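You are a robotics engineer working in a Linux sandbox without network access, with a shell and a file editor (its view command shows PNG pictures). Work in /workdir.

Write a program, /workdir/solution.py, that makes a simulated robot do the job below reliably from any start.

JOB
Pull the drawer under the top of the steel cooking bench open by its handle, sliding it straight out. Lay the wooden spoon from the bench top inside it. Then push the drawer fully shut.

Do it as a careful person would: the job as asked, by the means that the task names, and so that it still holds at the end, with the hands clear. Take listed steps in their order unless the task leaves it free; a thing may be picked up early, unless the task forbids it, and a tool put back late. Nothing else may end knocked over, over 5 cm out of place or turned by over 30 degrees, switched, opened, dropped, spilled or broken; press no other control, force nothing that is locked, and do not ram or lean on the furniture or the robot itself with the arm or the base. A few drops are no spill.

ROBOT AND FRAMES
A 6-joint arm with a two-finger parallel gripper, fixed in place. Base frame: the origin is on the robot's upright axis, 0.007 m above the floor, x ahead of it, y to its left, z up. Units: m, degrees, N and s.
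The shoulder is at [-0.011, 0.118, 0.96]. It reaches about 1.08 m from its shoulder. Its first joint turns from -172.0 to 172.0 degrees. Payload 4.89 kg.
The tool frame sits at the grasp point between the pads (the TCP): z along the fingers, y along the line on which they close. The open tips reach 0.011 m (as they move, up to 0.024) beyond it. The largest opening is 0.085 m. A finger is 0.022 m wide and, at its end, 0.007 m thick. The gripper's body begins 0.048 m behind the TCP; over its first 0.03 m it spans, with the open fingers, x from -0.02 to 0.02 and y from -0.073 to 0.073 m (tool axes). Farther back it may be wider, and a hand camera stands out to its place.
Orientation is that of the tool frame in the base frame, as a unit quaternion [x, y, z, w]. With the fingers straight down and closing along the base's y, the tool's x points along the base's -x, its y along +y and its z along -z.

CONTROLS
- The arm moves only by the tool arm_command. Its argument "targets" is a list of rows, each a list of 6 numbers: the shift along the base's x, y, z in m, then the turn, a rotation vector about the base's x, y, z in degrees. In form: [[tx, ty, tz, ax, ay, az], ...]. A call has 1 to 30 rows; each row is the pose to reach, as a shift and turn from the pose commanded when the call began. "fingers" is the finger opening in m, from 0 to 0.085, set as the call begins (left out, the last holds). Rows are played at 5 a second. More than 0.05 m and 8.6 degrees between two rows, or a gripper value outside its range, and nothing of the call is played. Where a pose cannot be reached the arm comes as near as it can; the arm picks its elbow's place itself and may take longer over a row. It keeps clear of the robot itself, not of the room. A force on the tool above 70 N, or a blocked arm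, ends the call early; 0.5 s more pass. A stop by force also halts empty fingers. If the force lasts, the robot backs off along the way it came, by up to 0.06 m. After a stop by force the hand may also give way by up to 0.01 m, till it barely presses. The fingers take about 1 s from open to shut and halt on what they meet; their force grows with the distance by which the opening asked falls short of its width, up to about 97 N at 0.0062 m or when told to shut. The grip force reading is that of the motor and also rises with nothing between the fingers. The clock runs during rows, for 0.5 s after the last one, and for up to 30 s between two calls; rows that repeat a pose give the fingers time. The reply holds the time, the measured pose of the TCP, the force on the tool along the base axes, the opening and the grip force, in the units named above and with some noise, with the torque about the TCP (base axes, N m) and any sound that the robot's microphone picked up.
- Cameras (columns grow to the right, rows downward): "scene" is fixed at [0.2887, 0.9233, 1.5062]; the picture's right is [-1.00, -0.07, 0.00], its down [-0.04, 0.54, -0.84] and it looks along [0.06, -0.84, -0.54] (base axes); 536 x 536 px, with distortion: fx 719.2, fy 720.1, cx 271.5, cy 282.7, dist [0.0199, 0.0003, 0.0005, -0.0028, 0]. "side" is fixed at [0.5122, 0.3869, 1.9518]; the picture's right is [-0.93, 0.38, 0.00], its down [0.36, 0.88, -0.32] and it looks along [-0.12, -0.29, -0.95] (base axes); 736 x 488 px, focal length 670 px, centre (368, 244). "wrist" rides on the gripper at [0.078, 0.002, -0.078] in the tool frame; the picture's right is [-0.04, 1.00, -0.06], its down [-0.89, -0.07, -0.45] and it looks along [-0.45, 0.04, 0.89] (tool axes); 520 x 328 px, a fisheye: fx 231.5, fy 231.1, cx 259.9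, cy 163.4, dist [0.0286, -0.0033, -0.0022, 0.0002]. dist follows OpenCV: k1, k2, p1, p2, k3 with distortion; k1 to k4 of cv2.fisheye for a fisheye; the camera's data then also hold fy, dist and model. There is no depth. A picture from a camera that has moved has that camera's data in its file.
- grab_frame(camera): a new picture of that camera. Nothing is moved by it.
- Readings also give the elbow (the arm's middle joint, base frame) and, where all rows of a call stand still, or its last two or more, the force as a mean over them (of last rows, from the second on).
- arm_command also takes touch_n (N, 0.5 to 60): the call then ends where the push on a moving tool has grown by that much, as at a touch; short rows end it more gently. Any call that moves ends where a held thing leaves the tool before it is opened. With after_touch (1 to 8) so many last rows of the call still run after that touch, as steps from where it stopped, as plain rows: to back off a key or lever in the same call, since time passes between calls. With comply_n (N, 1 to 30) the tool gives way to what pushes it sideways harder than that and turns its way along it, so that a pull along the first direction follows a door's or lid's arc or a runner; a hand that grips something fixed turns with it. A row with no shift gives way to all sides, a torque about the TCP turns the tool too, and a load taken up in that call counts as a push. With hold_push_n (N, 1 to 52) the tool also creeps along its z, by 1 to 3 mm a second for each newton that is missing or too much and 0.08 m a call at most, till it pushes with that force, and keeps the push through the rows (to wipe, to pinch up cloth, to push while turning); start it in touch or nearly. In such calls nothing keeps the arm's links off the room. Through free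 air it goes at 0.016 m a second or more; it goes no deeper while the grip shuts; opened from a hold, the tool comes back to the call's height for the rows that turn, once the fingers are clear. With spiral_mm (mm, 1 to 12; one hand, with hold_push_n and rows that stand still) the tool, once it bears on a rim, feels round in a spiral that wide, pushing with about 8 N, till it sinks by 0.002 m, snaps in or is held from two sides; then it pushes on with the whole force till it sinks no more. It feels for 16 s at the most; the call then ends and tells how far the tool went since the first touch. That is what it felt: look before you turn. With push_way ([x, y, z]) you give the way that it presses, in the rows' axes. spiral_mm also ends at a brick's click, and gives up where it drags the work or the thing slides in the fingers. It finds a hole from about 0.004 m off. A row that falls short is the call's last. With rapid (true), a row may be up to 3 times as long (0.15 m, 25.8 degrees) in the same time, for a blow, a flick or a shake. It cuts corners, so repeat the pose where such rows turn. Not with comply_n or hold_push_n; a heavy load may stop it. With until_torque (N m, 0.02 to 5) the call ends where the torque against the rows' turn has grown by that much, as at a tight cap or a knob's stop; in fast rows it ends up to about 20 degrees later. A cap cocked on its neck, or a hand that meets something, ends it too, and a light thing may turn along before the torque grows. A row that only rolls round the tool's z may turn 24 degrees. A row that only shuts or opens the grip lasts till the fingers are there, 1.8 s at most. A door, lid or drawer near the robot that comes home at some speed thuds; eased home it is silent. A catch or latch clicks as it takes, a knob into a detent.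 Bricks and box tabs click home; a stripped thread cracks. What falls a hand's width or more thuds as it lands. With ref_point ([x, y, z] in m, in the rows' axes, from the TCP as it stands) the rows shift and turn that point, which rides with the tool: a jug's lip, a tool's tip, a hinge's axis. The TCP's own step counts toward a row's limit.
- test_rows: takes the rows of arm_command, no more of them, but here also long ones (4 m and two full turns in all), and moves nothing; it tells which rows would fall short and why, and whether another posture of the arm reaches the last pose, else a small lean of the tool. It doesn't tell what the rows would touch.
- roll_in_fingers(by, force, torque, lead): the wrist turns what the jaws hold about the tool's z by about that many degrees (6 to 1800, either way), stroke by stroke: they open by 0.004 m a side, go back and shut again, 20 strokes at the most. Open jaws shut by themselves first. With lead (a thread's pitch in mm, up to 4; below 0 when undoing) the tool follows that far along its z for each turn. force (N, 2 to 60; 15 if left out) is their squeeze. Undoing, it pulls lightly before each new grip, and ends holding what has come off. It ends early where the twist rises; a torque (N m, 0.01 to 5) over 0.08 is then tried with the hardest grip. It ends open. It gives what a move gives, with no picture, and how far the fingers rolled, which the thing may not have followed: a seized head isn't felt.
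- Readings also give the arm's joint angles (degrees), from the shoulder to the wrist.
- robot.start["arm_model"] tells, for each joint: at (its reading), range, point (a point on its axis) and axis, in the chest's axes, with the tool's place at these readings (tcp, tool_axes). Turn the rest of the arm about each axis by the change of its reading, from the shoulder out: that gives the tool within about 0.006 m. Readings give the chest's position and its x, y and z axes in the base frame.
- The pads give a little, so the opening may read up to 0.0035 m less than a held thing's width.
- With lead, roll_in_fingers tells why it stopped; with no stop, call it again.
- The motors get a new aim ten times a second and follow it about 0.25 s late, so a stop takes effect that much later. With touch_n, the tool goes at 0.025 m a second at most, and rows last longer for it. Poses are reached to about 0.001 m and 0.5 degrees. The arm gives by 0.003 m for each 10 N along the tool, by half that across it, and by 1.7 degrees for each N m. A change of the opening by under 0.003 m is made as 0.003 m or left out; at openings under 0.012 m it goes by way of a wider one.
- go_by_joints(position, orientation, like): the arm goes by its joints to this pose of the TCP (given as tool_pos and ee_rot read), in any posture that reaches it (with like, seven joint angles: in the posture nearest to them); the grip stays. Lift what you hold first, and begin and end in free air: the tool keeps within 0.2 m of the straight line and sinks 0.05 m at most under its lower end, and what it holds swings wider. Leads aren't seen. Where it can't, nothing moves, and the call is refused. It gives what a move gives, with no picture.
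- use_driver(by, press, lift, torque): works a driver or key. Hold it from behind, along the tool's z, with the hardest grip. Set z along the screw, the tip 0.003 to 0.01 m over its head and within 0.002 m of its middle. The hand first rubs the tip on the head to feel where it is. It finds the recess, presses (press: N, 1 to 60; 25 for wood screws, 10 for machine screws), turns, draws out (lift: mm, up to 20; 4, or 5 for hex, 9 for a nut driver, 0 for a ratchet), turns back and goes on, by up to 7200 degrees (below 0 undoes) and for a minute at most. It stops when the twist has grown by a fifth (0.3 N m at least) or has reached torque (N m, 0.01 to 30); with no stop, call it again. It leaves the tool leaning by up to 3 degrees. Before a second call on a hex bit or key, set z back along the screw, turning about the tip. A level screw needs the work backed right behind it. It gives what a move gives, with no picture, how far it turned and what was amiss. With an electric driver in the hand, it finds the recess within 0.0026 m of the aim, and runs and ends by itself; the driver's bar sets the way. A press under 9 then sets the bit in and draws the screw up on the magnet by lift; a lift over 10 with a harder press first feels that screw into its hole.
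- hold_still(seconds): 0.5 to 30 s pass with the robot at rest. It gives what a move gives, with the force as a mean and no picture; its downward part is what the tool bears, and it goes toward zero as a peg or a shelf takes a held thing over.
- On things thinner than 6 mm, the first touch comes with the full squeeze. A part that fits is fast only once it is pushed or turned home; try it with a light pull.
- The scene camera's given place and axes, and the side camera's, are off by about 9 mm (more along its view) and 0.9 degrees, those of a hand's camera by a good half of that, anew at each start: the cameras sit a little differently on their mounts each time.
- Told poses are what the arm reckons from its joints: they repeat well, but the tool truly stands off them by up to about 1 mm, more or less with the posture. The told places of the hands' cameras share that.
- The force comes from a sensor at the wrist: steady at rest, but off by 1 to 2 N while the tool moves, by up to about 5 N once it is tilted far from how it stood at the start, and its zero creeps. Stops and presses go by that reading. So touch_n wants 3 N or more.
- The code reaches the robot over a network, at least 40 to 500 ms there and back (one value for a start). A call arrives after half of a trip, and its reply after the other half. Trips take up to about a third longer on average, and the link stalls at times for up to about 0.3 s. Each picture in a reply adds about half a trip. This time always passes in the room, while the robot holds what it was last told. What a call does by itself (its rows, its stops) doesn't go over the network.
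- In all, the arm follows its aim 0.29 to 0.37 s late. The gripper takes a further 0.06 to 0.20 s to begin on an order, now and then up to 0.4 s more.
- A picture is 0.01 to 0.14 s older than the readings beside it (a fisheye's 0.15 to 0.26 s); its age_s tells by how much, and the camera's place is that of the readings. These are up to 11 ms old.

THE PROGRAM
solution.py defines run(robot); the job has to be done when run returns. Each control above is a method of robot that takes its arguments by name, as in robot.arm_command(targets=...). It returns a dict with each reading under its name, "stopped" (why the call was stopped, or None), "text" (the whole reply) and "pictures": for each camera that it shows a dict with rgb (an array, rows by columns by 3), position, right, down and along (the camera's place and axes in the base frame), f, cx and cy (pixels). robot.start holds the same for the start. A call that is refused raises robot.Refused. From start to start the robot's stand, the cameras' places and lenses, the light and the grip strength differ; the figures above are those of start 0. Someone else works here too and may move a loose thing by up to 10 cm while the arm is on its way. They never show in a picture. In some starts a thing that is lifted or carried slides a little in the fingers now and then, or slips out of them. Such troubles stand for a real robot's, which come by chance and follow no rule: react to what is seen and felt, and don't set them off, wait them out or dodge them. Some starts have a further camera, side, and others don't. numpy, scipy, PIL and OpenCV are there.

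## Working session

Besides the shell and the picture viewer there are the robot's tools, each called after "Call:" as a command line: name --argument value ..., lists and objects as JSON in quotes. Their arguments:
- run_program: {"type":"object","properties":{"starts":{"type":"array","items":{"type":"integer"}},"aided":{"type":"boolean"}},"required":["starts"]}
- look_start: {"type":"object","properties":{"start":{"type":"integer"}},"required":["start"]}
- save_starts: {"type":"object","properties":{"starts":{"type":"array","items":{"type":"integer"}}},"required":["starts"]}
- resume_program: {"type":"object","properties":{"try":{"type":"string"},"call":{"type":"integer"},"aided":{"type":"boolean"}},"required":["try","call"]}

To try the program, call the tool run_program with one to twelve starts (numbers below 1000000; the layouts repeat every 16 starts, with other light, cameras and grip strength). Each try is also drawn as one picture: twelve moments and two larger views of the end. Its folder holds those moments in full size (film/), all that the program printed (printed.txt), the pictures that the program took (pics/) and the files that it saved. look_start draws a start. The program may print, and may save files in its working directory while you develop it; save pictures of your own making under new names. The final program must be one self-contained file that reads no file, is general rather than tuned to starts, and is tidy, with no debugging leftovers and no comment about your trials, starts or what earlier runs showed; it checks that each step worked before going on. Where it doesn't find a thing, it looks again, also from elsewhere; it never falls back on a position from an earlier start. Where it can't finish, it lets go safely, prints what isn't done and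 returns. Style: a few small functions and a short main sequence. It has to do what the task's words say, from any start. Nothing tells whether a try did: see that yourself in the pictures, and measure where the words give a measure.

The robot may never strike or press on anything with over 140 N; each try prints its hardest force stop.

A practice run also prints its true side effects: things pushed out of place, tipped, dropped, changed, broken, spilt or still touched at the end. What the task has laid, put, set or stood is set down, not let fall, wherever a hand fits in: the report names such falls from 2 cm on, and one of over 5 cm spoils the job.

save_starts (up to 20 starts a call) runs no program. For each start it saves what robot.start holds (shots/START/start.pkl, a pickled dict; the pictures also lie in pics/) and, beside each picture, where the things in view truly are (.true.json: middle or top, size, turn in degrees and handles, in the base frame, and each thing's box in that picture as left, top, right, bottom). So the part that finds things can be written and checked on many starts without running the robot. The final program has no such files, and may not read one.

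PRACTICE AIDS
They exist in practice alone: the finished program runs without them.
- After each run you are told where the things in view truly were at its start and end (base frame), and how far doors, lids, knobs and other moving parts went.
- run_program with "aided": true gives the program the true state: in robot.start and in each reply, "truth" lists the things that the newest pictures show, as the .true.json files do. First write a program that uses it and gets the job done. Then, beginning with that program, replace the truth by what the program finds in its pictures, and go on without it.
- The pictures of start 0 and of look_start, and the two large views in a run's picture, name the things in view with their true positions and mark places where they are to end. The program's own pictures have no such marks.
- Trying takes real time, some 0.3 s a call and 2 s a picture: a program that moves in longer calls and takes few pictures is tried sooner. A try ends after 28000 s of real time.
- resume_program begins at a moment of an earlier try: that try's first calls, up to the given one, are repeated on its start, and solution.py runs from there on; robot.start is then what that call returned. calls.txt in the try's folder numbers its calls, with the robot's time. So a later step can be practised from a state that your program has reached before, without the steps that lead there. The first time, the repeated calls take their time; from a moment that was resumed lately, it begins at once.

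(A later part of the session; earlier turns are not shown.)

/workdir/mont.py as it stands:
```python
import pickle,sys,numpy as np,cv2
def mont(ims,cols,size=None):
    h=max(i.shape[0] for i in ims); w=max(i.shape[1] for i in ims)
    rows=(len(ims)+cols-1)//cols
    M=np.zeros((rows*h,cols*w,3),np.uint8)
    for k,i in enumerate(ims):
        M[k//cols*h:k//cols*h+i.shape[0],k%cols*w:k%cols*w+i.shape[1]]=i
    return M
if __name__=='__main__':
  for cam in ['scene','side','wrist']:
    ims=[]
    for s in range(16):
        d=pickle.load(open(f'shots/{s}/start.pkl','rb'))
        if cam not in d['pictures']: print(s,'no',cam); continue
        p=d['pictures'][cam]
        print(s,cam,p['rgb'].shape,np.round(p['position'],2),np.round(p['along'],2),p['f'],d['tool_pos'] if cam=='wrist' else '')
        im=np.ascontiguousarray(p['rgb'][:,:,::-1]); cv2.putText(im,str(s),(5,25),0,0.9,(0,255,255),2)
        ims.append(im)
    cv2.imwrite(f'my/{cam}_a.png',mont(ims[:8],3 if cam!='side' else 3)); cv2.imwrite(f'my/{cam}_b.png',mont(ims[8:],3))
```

View /workdir/my/scene_a.png

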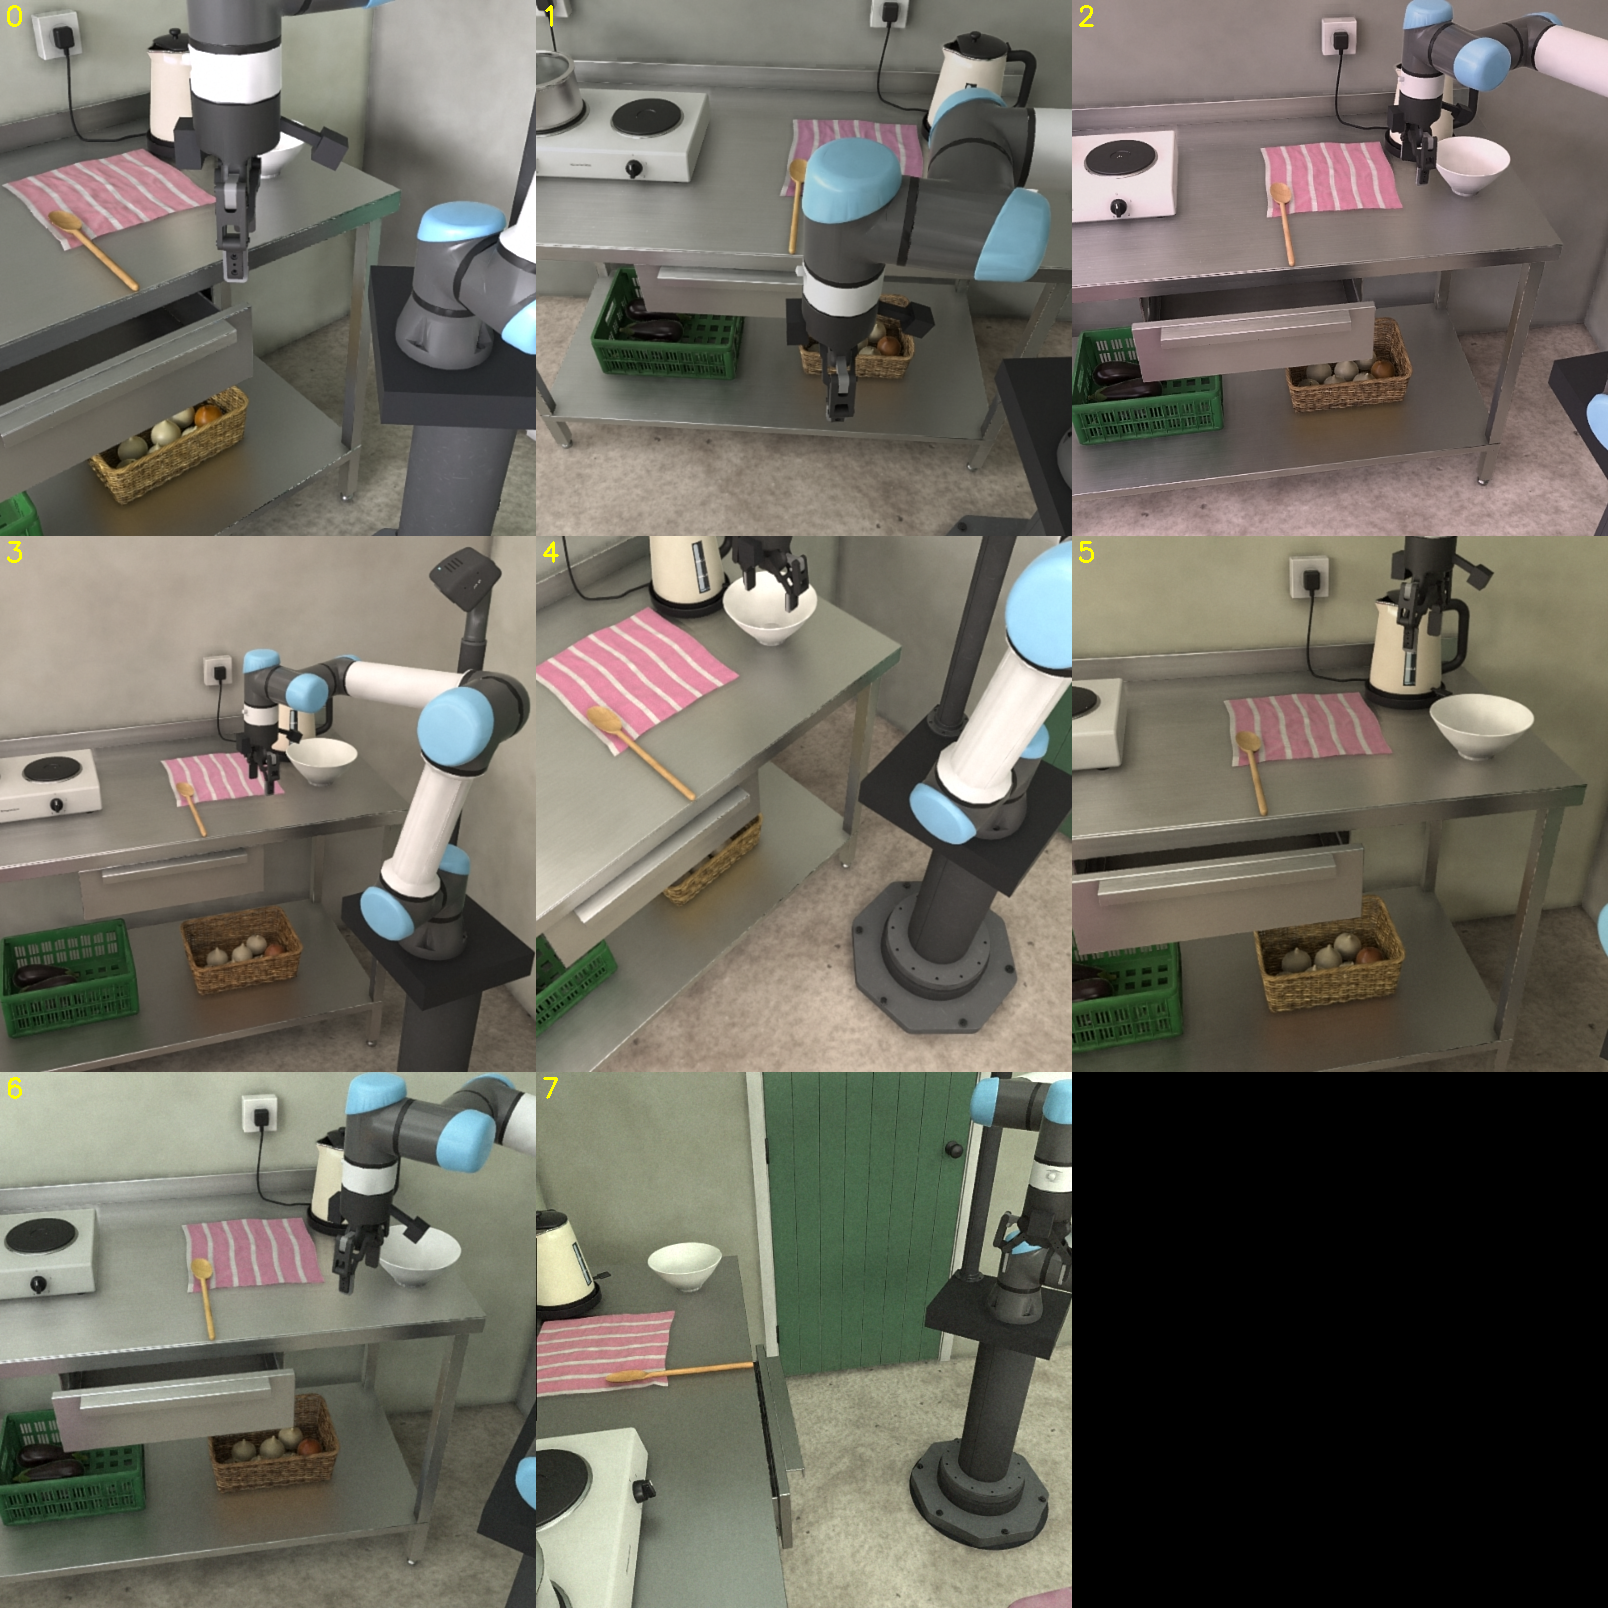

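View /workdir/my/scene_b.png

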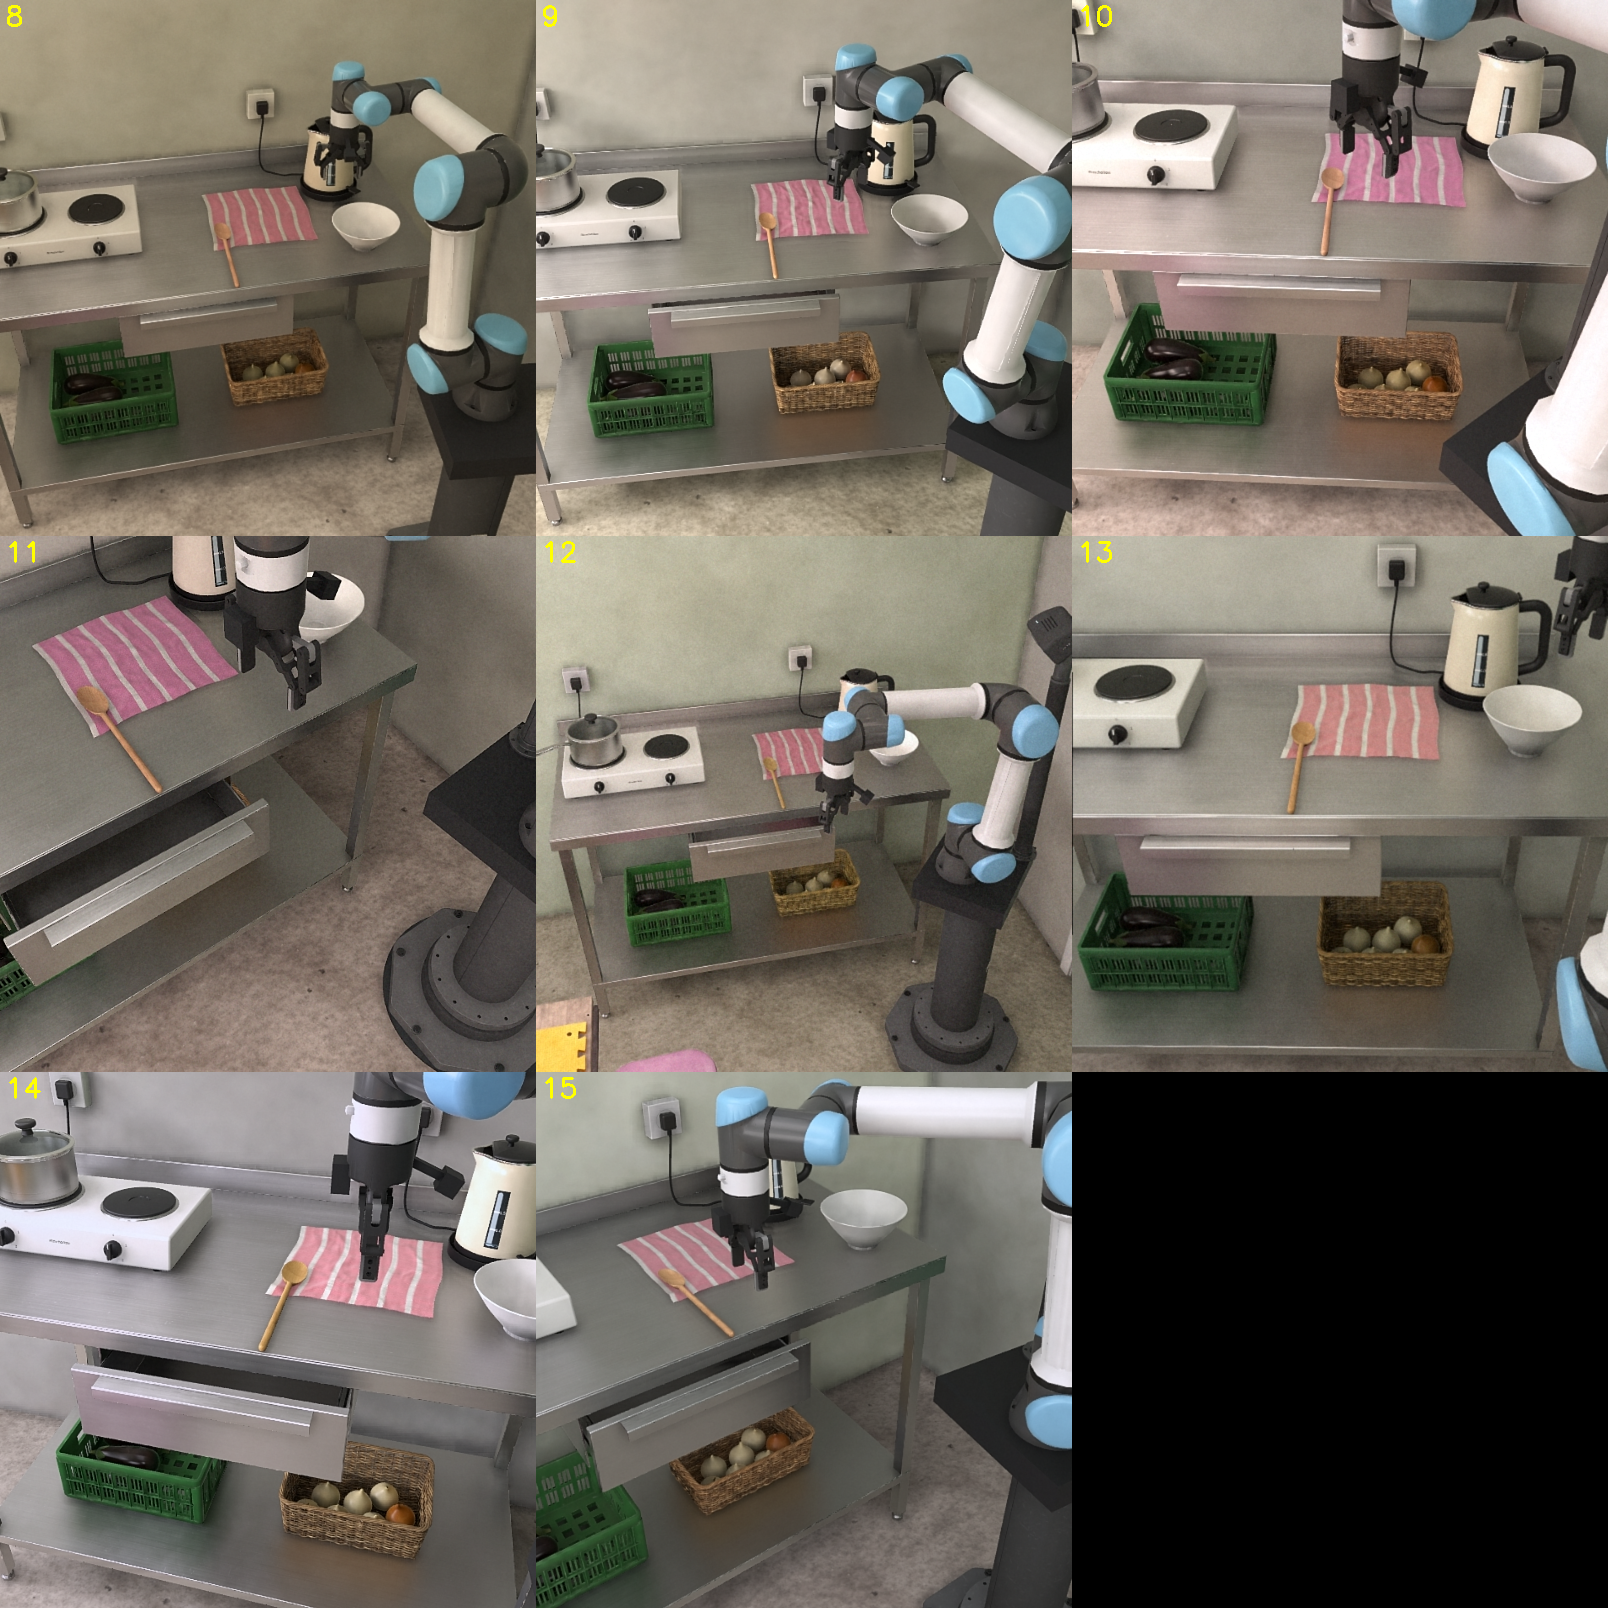

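View /workdir/my/side_a.png

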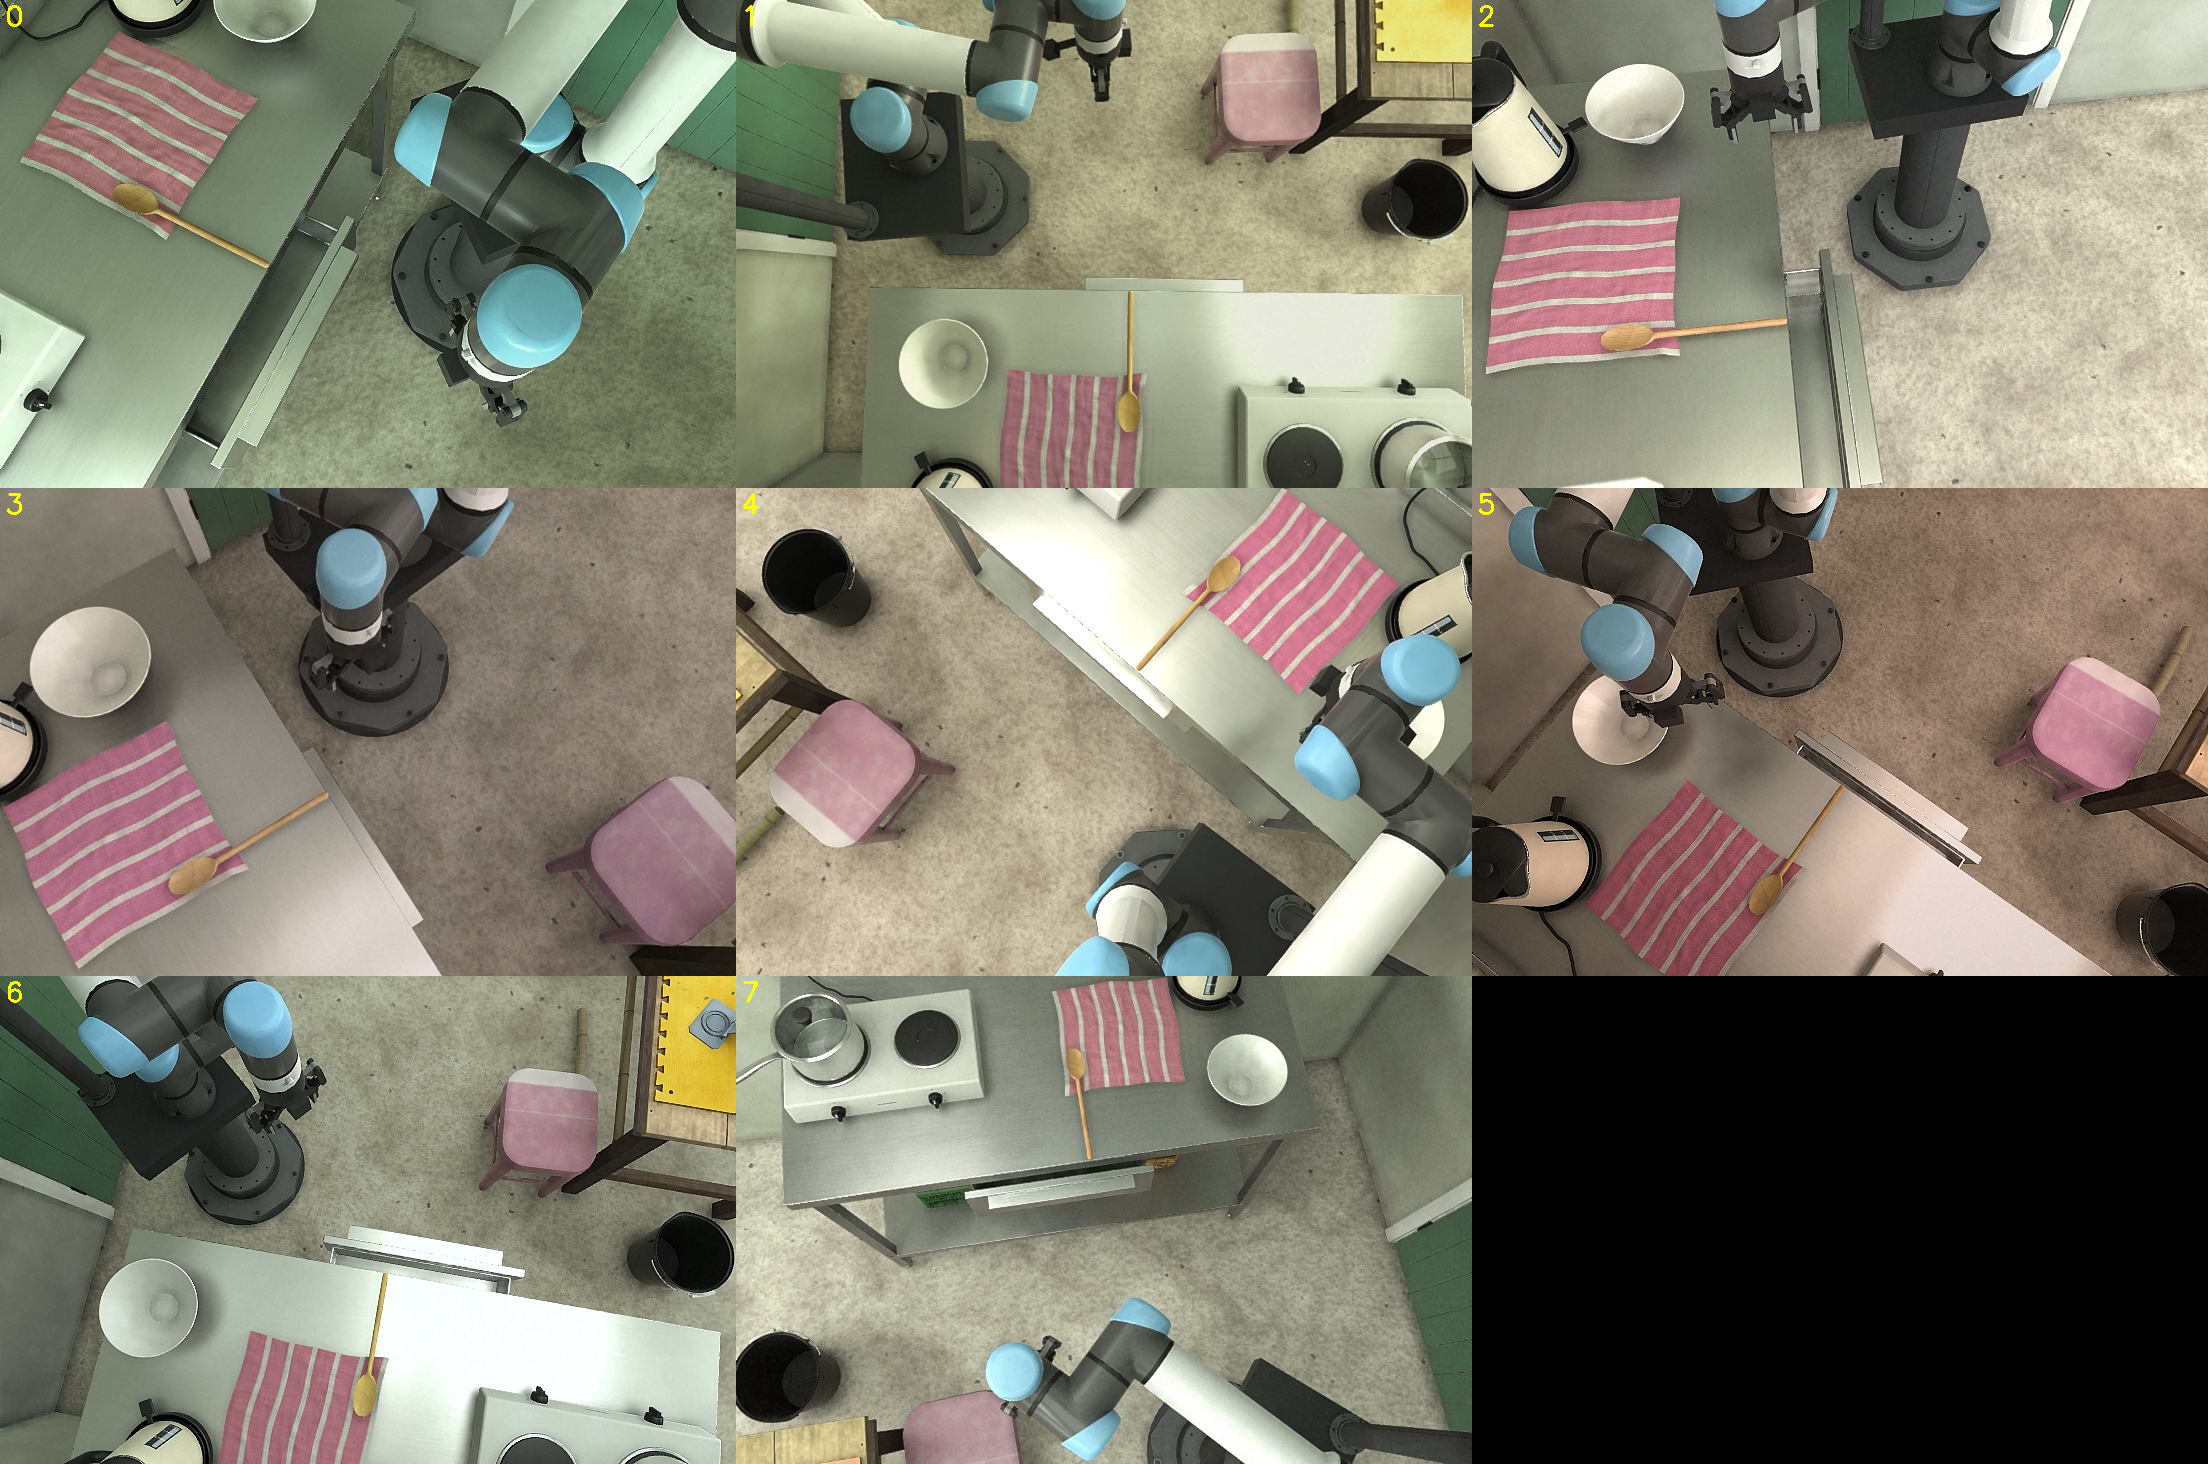

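View /workdir/my/side_b.png

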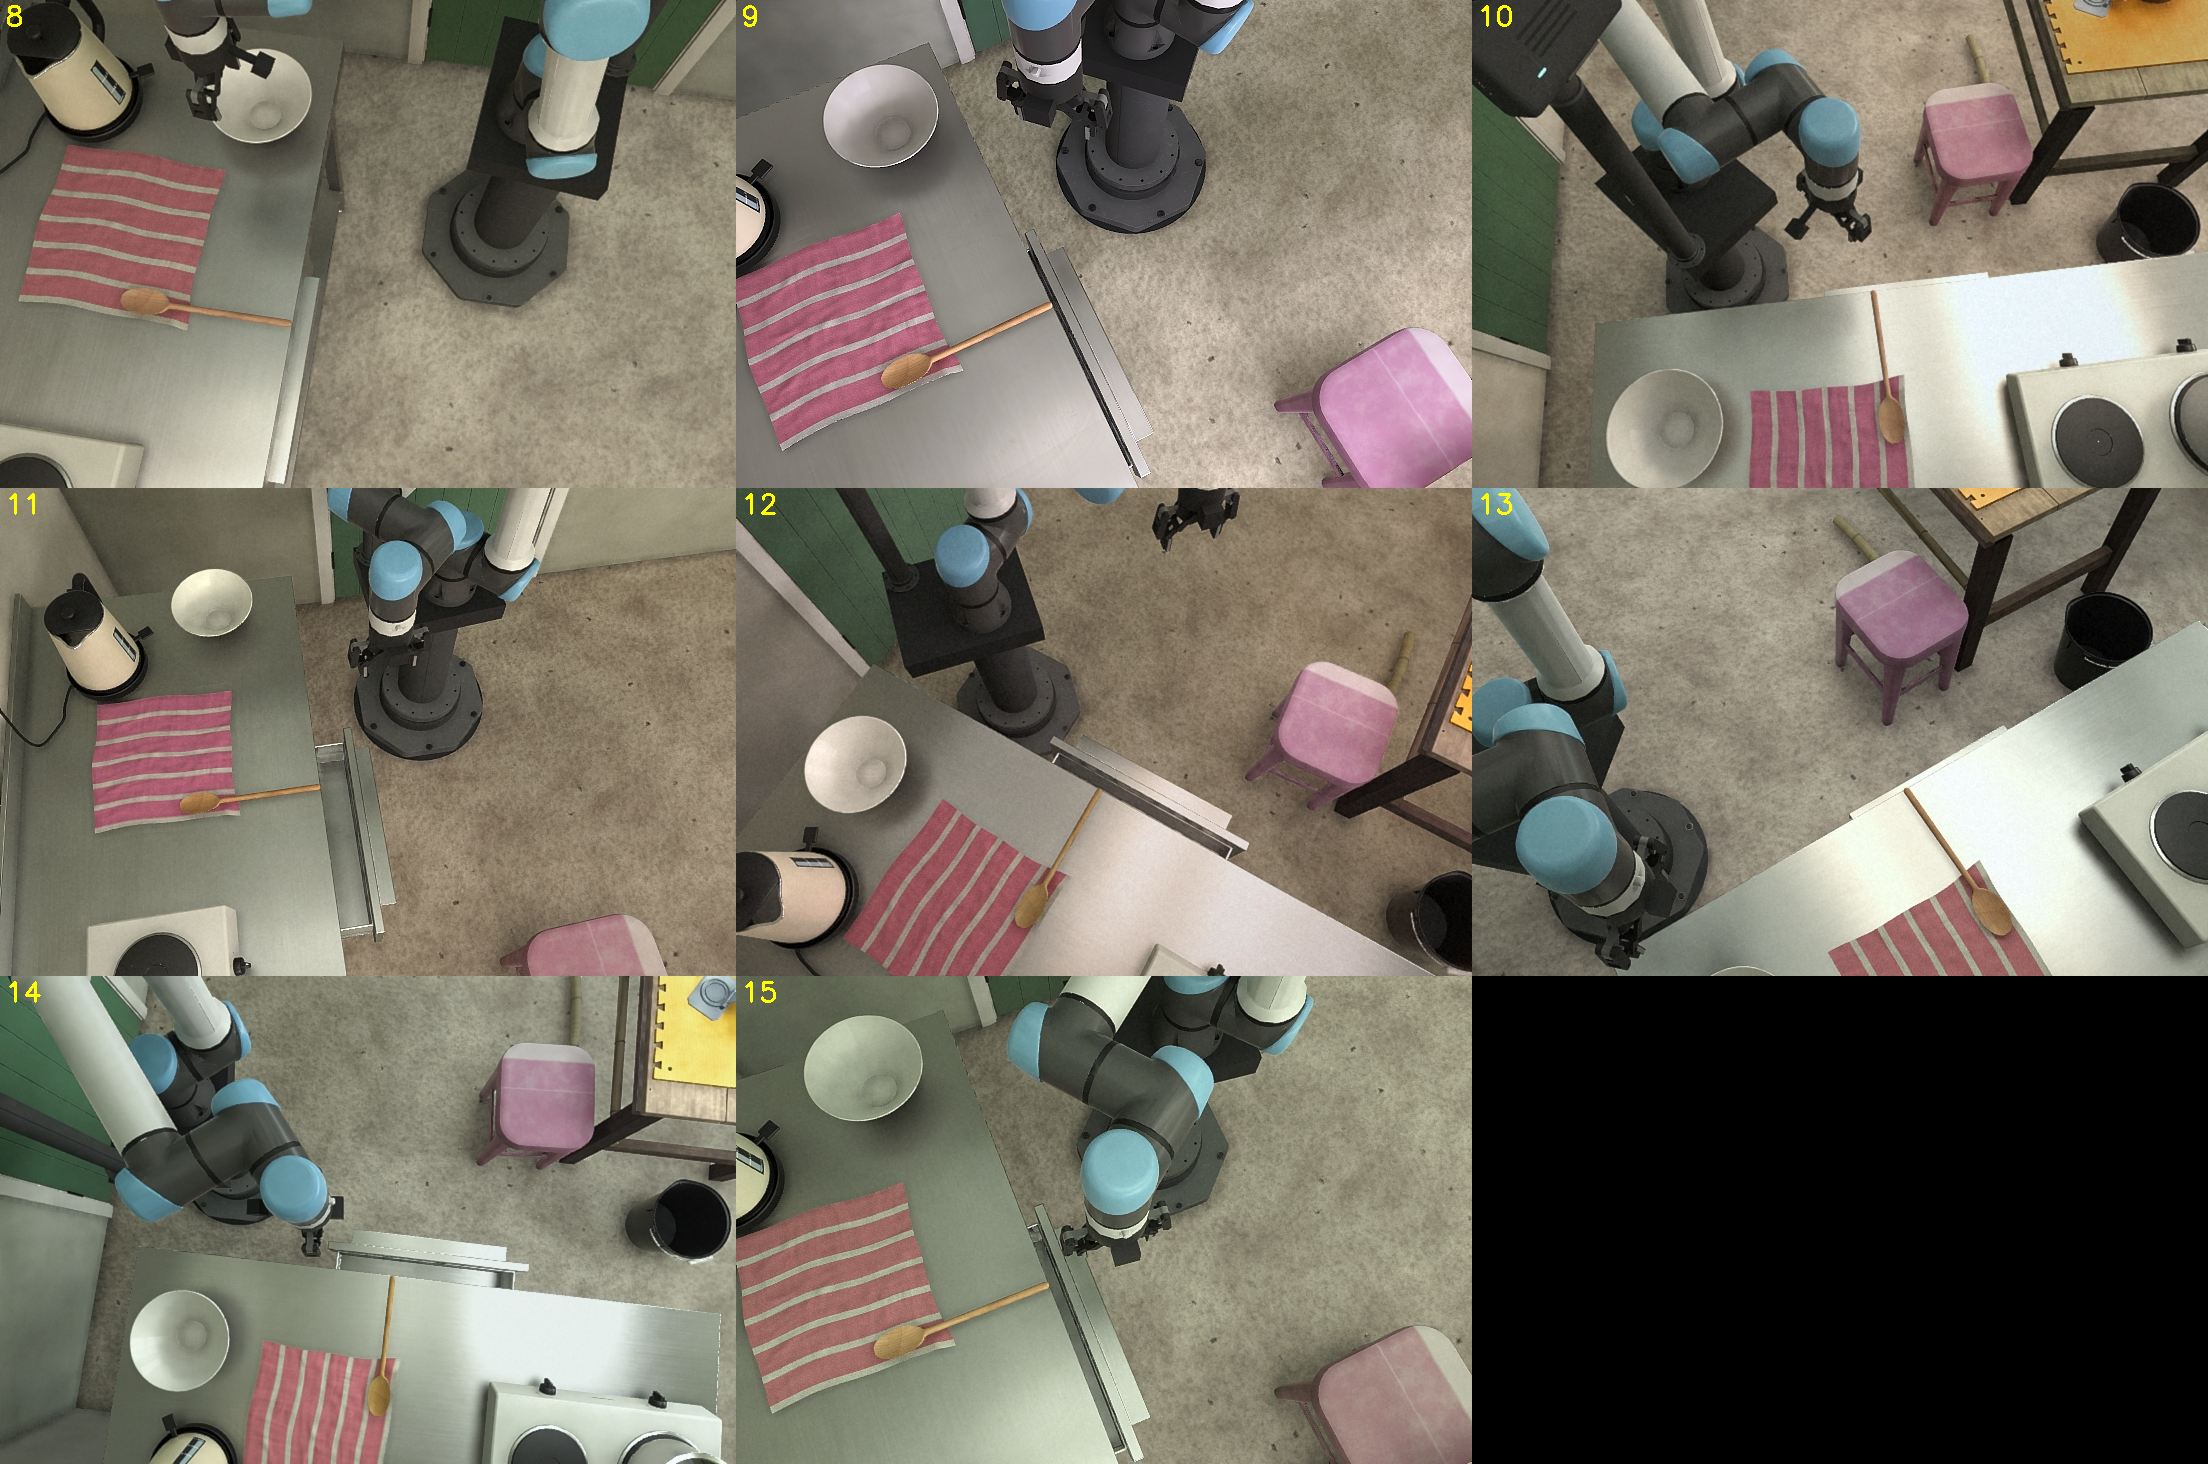

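```bash
cd /workdir; python3 -c "
import json,glob
for s in range(16):
    T={}
    for f in sorted(glob.glob(f'shots/{s}/pics/*.true.json')):
        for t in json.load(open(f))['things']:
            T.setdefault(t['name'],t).setdefault('cams',[]).append(f.split('_')[-1][:2])
    for t in T.values():
        t.pop('box'); print(s,' '.join(f'{v}' for k,v in t.items()))
"
```

```text
0 cooking bench drawer [0.644, 0.026, 0.754] [[0.521, 0.168, 0.827]] slides [-0.65, 0.76, 0.0] 0.086 [0.0, 0.495] ['sc', 'si', 'wr']
0 wooden spoon [0.631, -0.083, 0.902] [0.299, 0.048, 0.016] -49.0 3 [0.892, 0.912] [[0.593, -0.037, 0.9]] ['sc', 'si', 'wr']
1 cooking bench drawer [0.606, -0.561, 0.766] [[0.624, -0.373, 0.839]] slides [0.1, 1.0, 0.0] 0.0 [0.0, 0.495] ['sc', 'si', 'wr']
1 wooden spoon [0.527, -0.541, 0.914] [0.299, 0.048, 0.016] -96.0 3 [0.904, 0.924] [[0.533, -0.481, 0.912]] ['sc', 'si', 'wr']
2 cooking bench drawer [0.699, -0.551, 0.765] [[0.714, -0.363, 0.838]] slides [0.08, 1.0, 0.0] 0.0928 [0.0, 0.495] ['sc', 'si', 'wr']
2 wooden spoon [0.613, -0.625, 0.913] [0.299, 0.048, 0.016] -94.0 3 [0.903, 0.923] [[0.618, -0.566, 0.911]] ['sc', 'si', 'wr']
2 noodle bowl [0.182, -0.677, 0.948] [0.179, 0.176, 0.088] -122.0 0 [0.904, 0.993] ['sc', 'si', 'wr']
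2 dish cloth [0.48, -0.796, 0.905] [[0.618, -0.955, 0.905], [0.649, -0.654, 0.905], [0.348, -0.628, 0.906], [0.316, -0.93, 0.905]] 0.91 [[0.649, -0.654, 0.905], [0.348, -0.628, 0.906], [0.316, -0.93, 0.905], [0.618, -0.955, 0.905]] 1.0 ['sc', 'si', 'wr']Traceback (most recent call last):
  File "<string>", line 9, in <module>
    t.pop('box'); print(s,' '.join(f'{v}' for k,v in t.items()))
    ~~~~~^^^^^^^
KeyError: 'box'
```

```bash
cd /workdir; cat > tr.py <<'E'
import json,glob,numpy as np
def truth(s):
    T={}
    for f in sorted(glob.glob(f'/workdir/shots/{s}/pics/*.true.json')):
        for t in json.load(open(f))['things']:
            T.setdefault(t['name'],t)
    return T
if __name__=='__main__':
  import sys
  for s in (map(int,sys.argv[1:]) if len(sys.argv)>1 else range(16)):
    T=truth(s)
    d=T['cooking bench drawer']; sp=T['wooden spoon']
    h=np.array(d['handles'][0]); c=np.array(d['centre']); n=(h-c); n[2]=0; L=np.linalg.norm(n); n/=L
    u=np.cross([0,0,1],n)
    h0=h-n*d['now']
    f=lambda p: np.round([(np.array(p)-h0)@n,(np.array(p)-h0)@u,(np.array(p)-h0)[2]],3)
    print(s,'h0',np.round(h0,3),'yaw',round(np.degrees(np.arctan2(n[1],n[0]))),'now',d['now'],'L',round(L,3),'spoon',f(sp['centre']),sp['size'],sp['yaw'],'foot',round(sp['foot_top_z'][0]-h0[2],3),'robot',f([0,0,0])[:2], len(T))
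E
python3 tr.py; cat shots/2/pics/000_scene.true.json
```

```text
0 h0 [0.577 0.103 0.827] yaw 131 now 0.086 L 0.188 spoon [-0.176  0.081  0.075] [0.299, 0.048, 0.016] -49.0 foot 0.065 robot [0.3   0.504] 2
1 h0 [ 0.624 -0.373  0.839] yaw 85 now 0.0 L 0.189 spoon [-0.176  0.081  0.075] [0.299, 0.048, 0.016] -96.0 foot 0.065 robot [0.312 0.657] 2
2 h0 [ 0.707 -0.456  0.838] yaw 85 now 0.0928 L 0.189 spoon [-0.176  0.08   0.075] [0.299, 0.048, 0.016] -94.0 foot 0.065 robot [0.398 0.741] 5
3 h0 [ 0.503 -0.442  0.826] yaw 83 now 0.0 L 0.188 spoon [-0.176  0.081  0.075] [0.299, 0.048, 0.016] -97.0 foot 0.065 robot [0.38  0.551] 2
4 h0 [ 0.536 -0.347  0.84 ] yaw 86 now 0.0 L 0.189 spoon [-0.176  0.081  0.074] [0.299, 0.048, 0.016] -95.0 foot 0.064 robot [0.306 0.56 ] 8
5 h0 [0.769 0.158 0.831] yaw 133 now 0.0576 L 0.189 spoon [-0.176  0.08   0.075] [0.299, 0.048, 0.016] -47.0 foot 0.065 robot [0.405 0.672] 7
6 h0 [0.784 0.166 0.833] yaw 131 now 0.0734 L 0.189 spoon [-0.176  0.08   0.075] [0.299, 0.048, 0.016] -49.0 foot 0.065 robot [0.385 0.703] 2
7 h0 [ 0.786 -0.326  0.832] yaw 130 now 0.0394 L 0.189 spoon [-0.176  0.08   0.074] [0.299, 0.048, 0.016] -50.0 foot 0.064 robot [0.757 0.389] 2
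8 h0 [0.359 0.646 0.844] yaw -173 now 0.0 L 0.188 spoon [-0.176  0.08   0.074] [0.299, 0.048, 0.016] 7.0 foot 0.064 robot [0.432 0.6  ] 8
9 h0 [0.734 0.108 0.833] yaw 133 now 0.0363 L 0.189 spoon [-0.177  0.079  0.074] [0.299, 0.048, 0.016] -46.0 foot 0.064 robot [0.427 0.607] 3
10 h0 [ 0.184 -0.603  0.835] yaw 49 now 0.0 L 0.189 spoon [-0.175  0.081  0.075] [0.299, 0.048, 0.016] -131.0 foot 0.065 robot [0.337 0.533] 2
11 h0 [ 0.653 -0.442  0.828] yaw 85 now 0.0958 L 0.189 spoon [-0.176  0.08   0.074] [0.299, 0.048, 0.016] -96.0 foot 0.064 robot [0.378 0.692] 2
12 h0 [0.661 0.199 0.838] yaw 132 now 0.0706 L 0.188 spoon [-0.175  0.081  0.074] [0.299, 0.048, 0.016] -48.0 foot 0.064 robot [0.295 0.624] 2
13 h0 [0.817 0.108 0.832] yaw 132 now 0.0 L 0.188 spoon [-0.175  0.081  0.074] [0.299, 0.048, 0.016] -48.0 foot 0.064 robot [0.469 0.678] 5
14 h0 [ 0.655 -0.419  0.83 ] yaw 84 now 0.0693 L 0.188 spoon [-0.176  0.08   0.074] [0.299, 0.048, 0.016] -96.0 foot 0.064 robot [0.343 0.698] 3
15 h0 [ 0.602 -0.36   0.841] yaw 97 now 0.0485 L 0.188 spoon [-0.175  0.081  0.075] [0.299, 0.048, 0.016] -83.0 foot 0.065 robot [0.431 0.553] 2
{"time_s": 0.0, "things": [{"name": "cooking bench drawer", "centre": [0.699, -0.551, 0.765], "handles": [[0.714, -0.363, 0.838]], "moves": "slides", "axis": [0.08, 1.0, 0.0], "now": 0.0928, "shut_open": [0.0, 0.495], "box": [59, 279, 304, 382]}, {"name": "wooden spoon", "centre": [0.613, -0.625, 0.913], "size": [0.299, 0.048, 0.016], "yaw": -94.0, "tilt": 3, "foot_top_z": [0.903, 0.923], "handles": [[0.618, -0.566, 0.911]], "box": [198, 182, 223, 266]}, {"name": "noodle bowl", "centre": [0.182, -0.677, 0.948], "size": [0.179, 0.176, 0.088], "yaw": -122.0, "tilt": 0, "foot_top_z": [0.904, 0.993], "box": [364, 137, 439, 196]}, {"name": "dish cloth", "centre":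 [0.48, -0.796, 0.905], "corners": [[0.618, -0.955, 0.905], [0.649, -0.654, 0.905], [0.348, -0.628, 0.906], [0.316, -0.93, 0.905]], "top_z": 0.91, "own_corners": [[0.649, -0.654, 0.905], [0.348, -0.628, 0.906], [0.316, -0.93, 0.905], [0.618, -0.955, 0.905]], "lies_open": 1.0, "box": [189, 141, 331, 217]}, {"name": "kettle switch", "centre": [0.172, -0.795, 0.942], "handles": [[0.17, -0.791, 0.946]], "moves": "turns", "axis": [-0.9, -0.43, 0.0], "pivot": [0.189, -0.831, 0.942], "now": 0.0, "shut_open": [0.0, 14.0]}]}
```

```bash
cd /workdir; python3 -c "
import pickle,cv2,numpy as np
from mont import mont
def g(s,c,b,k):
    im=pickle.load(open(f'shots/{s}/start.pkl','rb'))['pictures'][c]['rgb'][b[1]:b[3],b[0]:b[2],::-1]
    return cv2.resize(im,None,fx=k,fy=k,interpolation=cv2.INTER_CUBIC)
cv2.imwrite('my/z.png',mont([g(0,'scene',(0,360,110,470),5),g(0,'scene',(160,280,270,390),5),g(7,'scene',(200,370,310,480),5),g(11,'scene',(0,330,110,440),5),g(4,'scene',(0,310,110,420),5),g(14,'scene',(260,300,370,410),5)],3))
"
```

```text
(no output)
```

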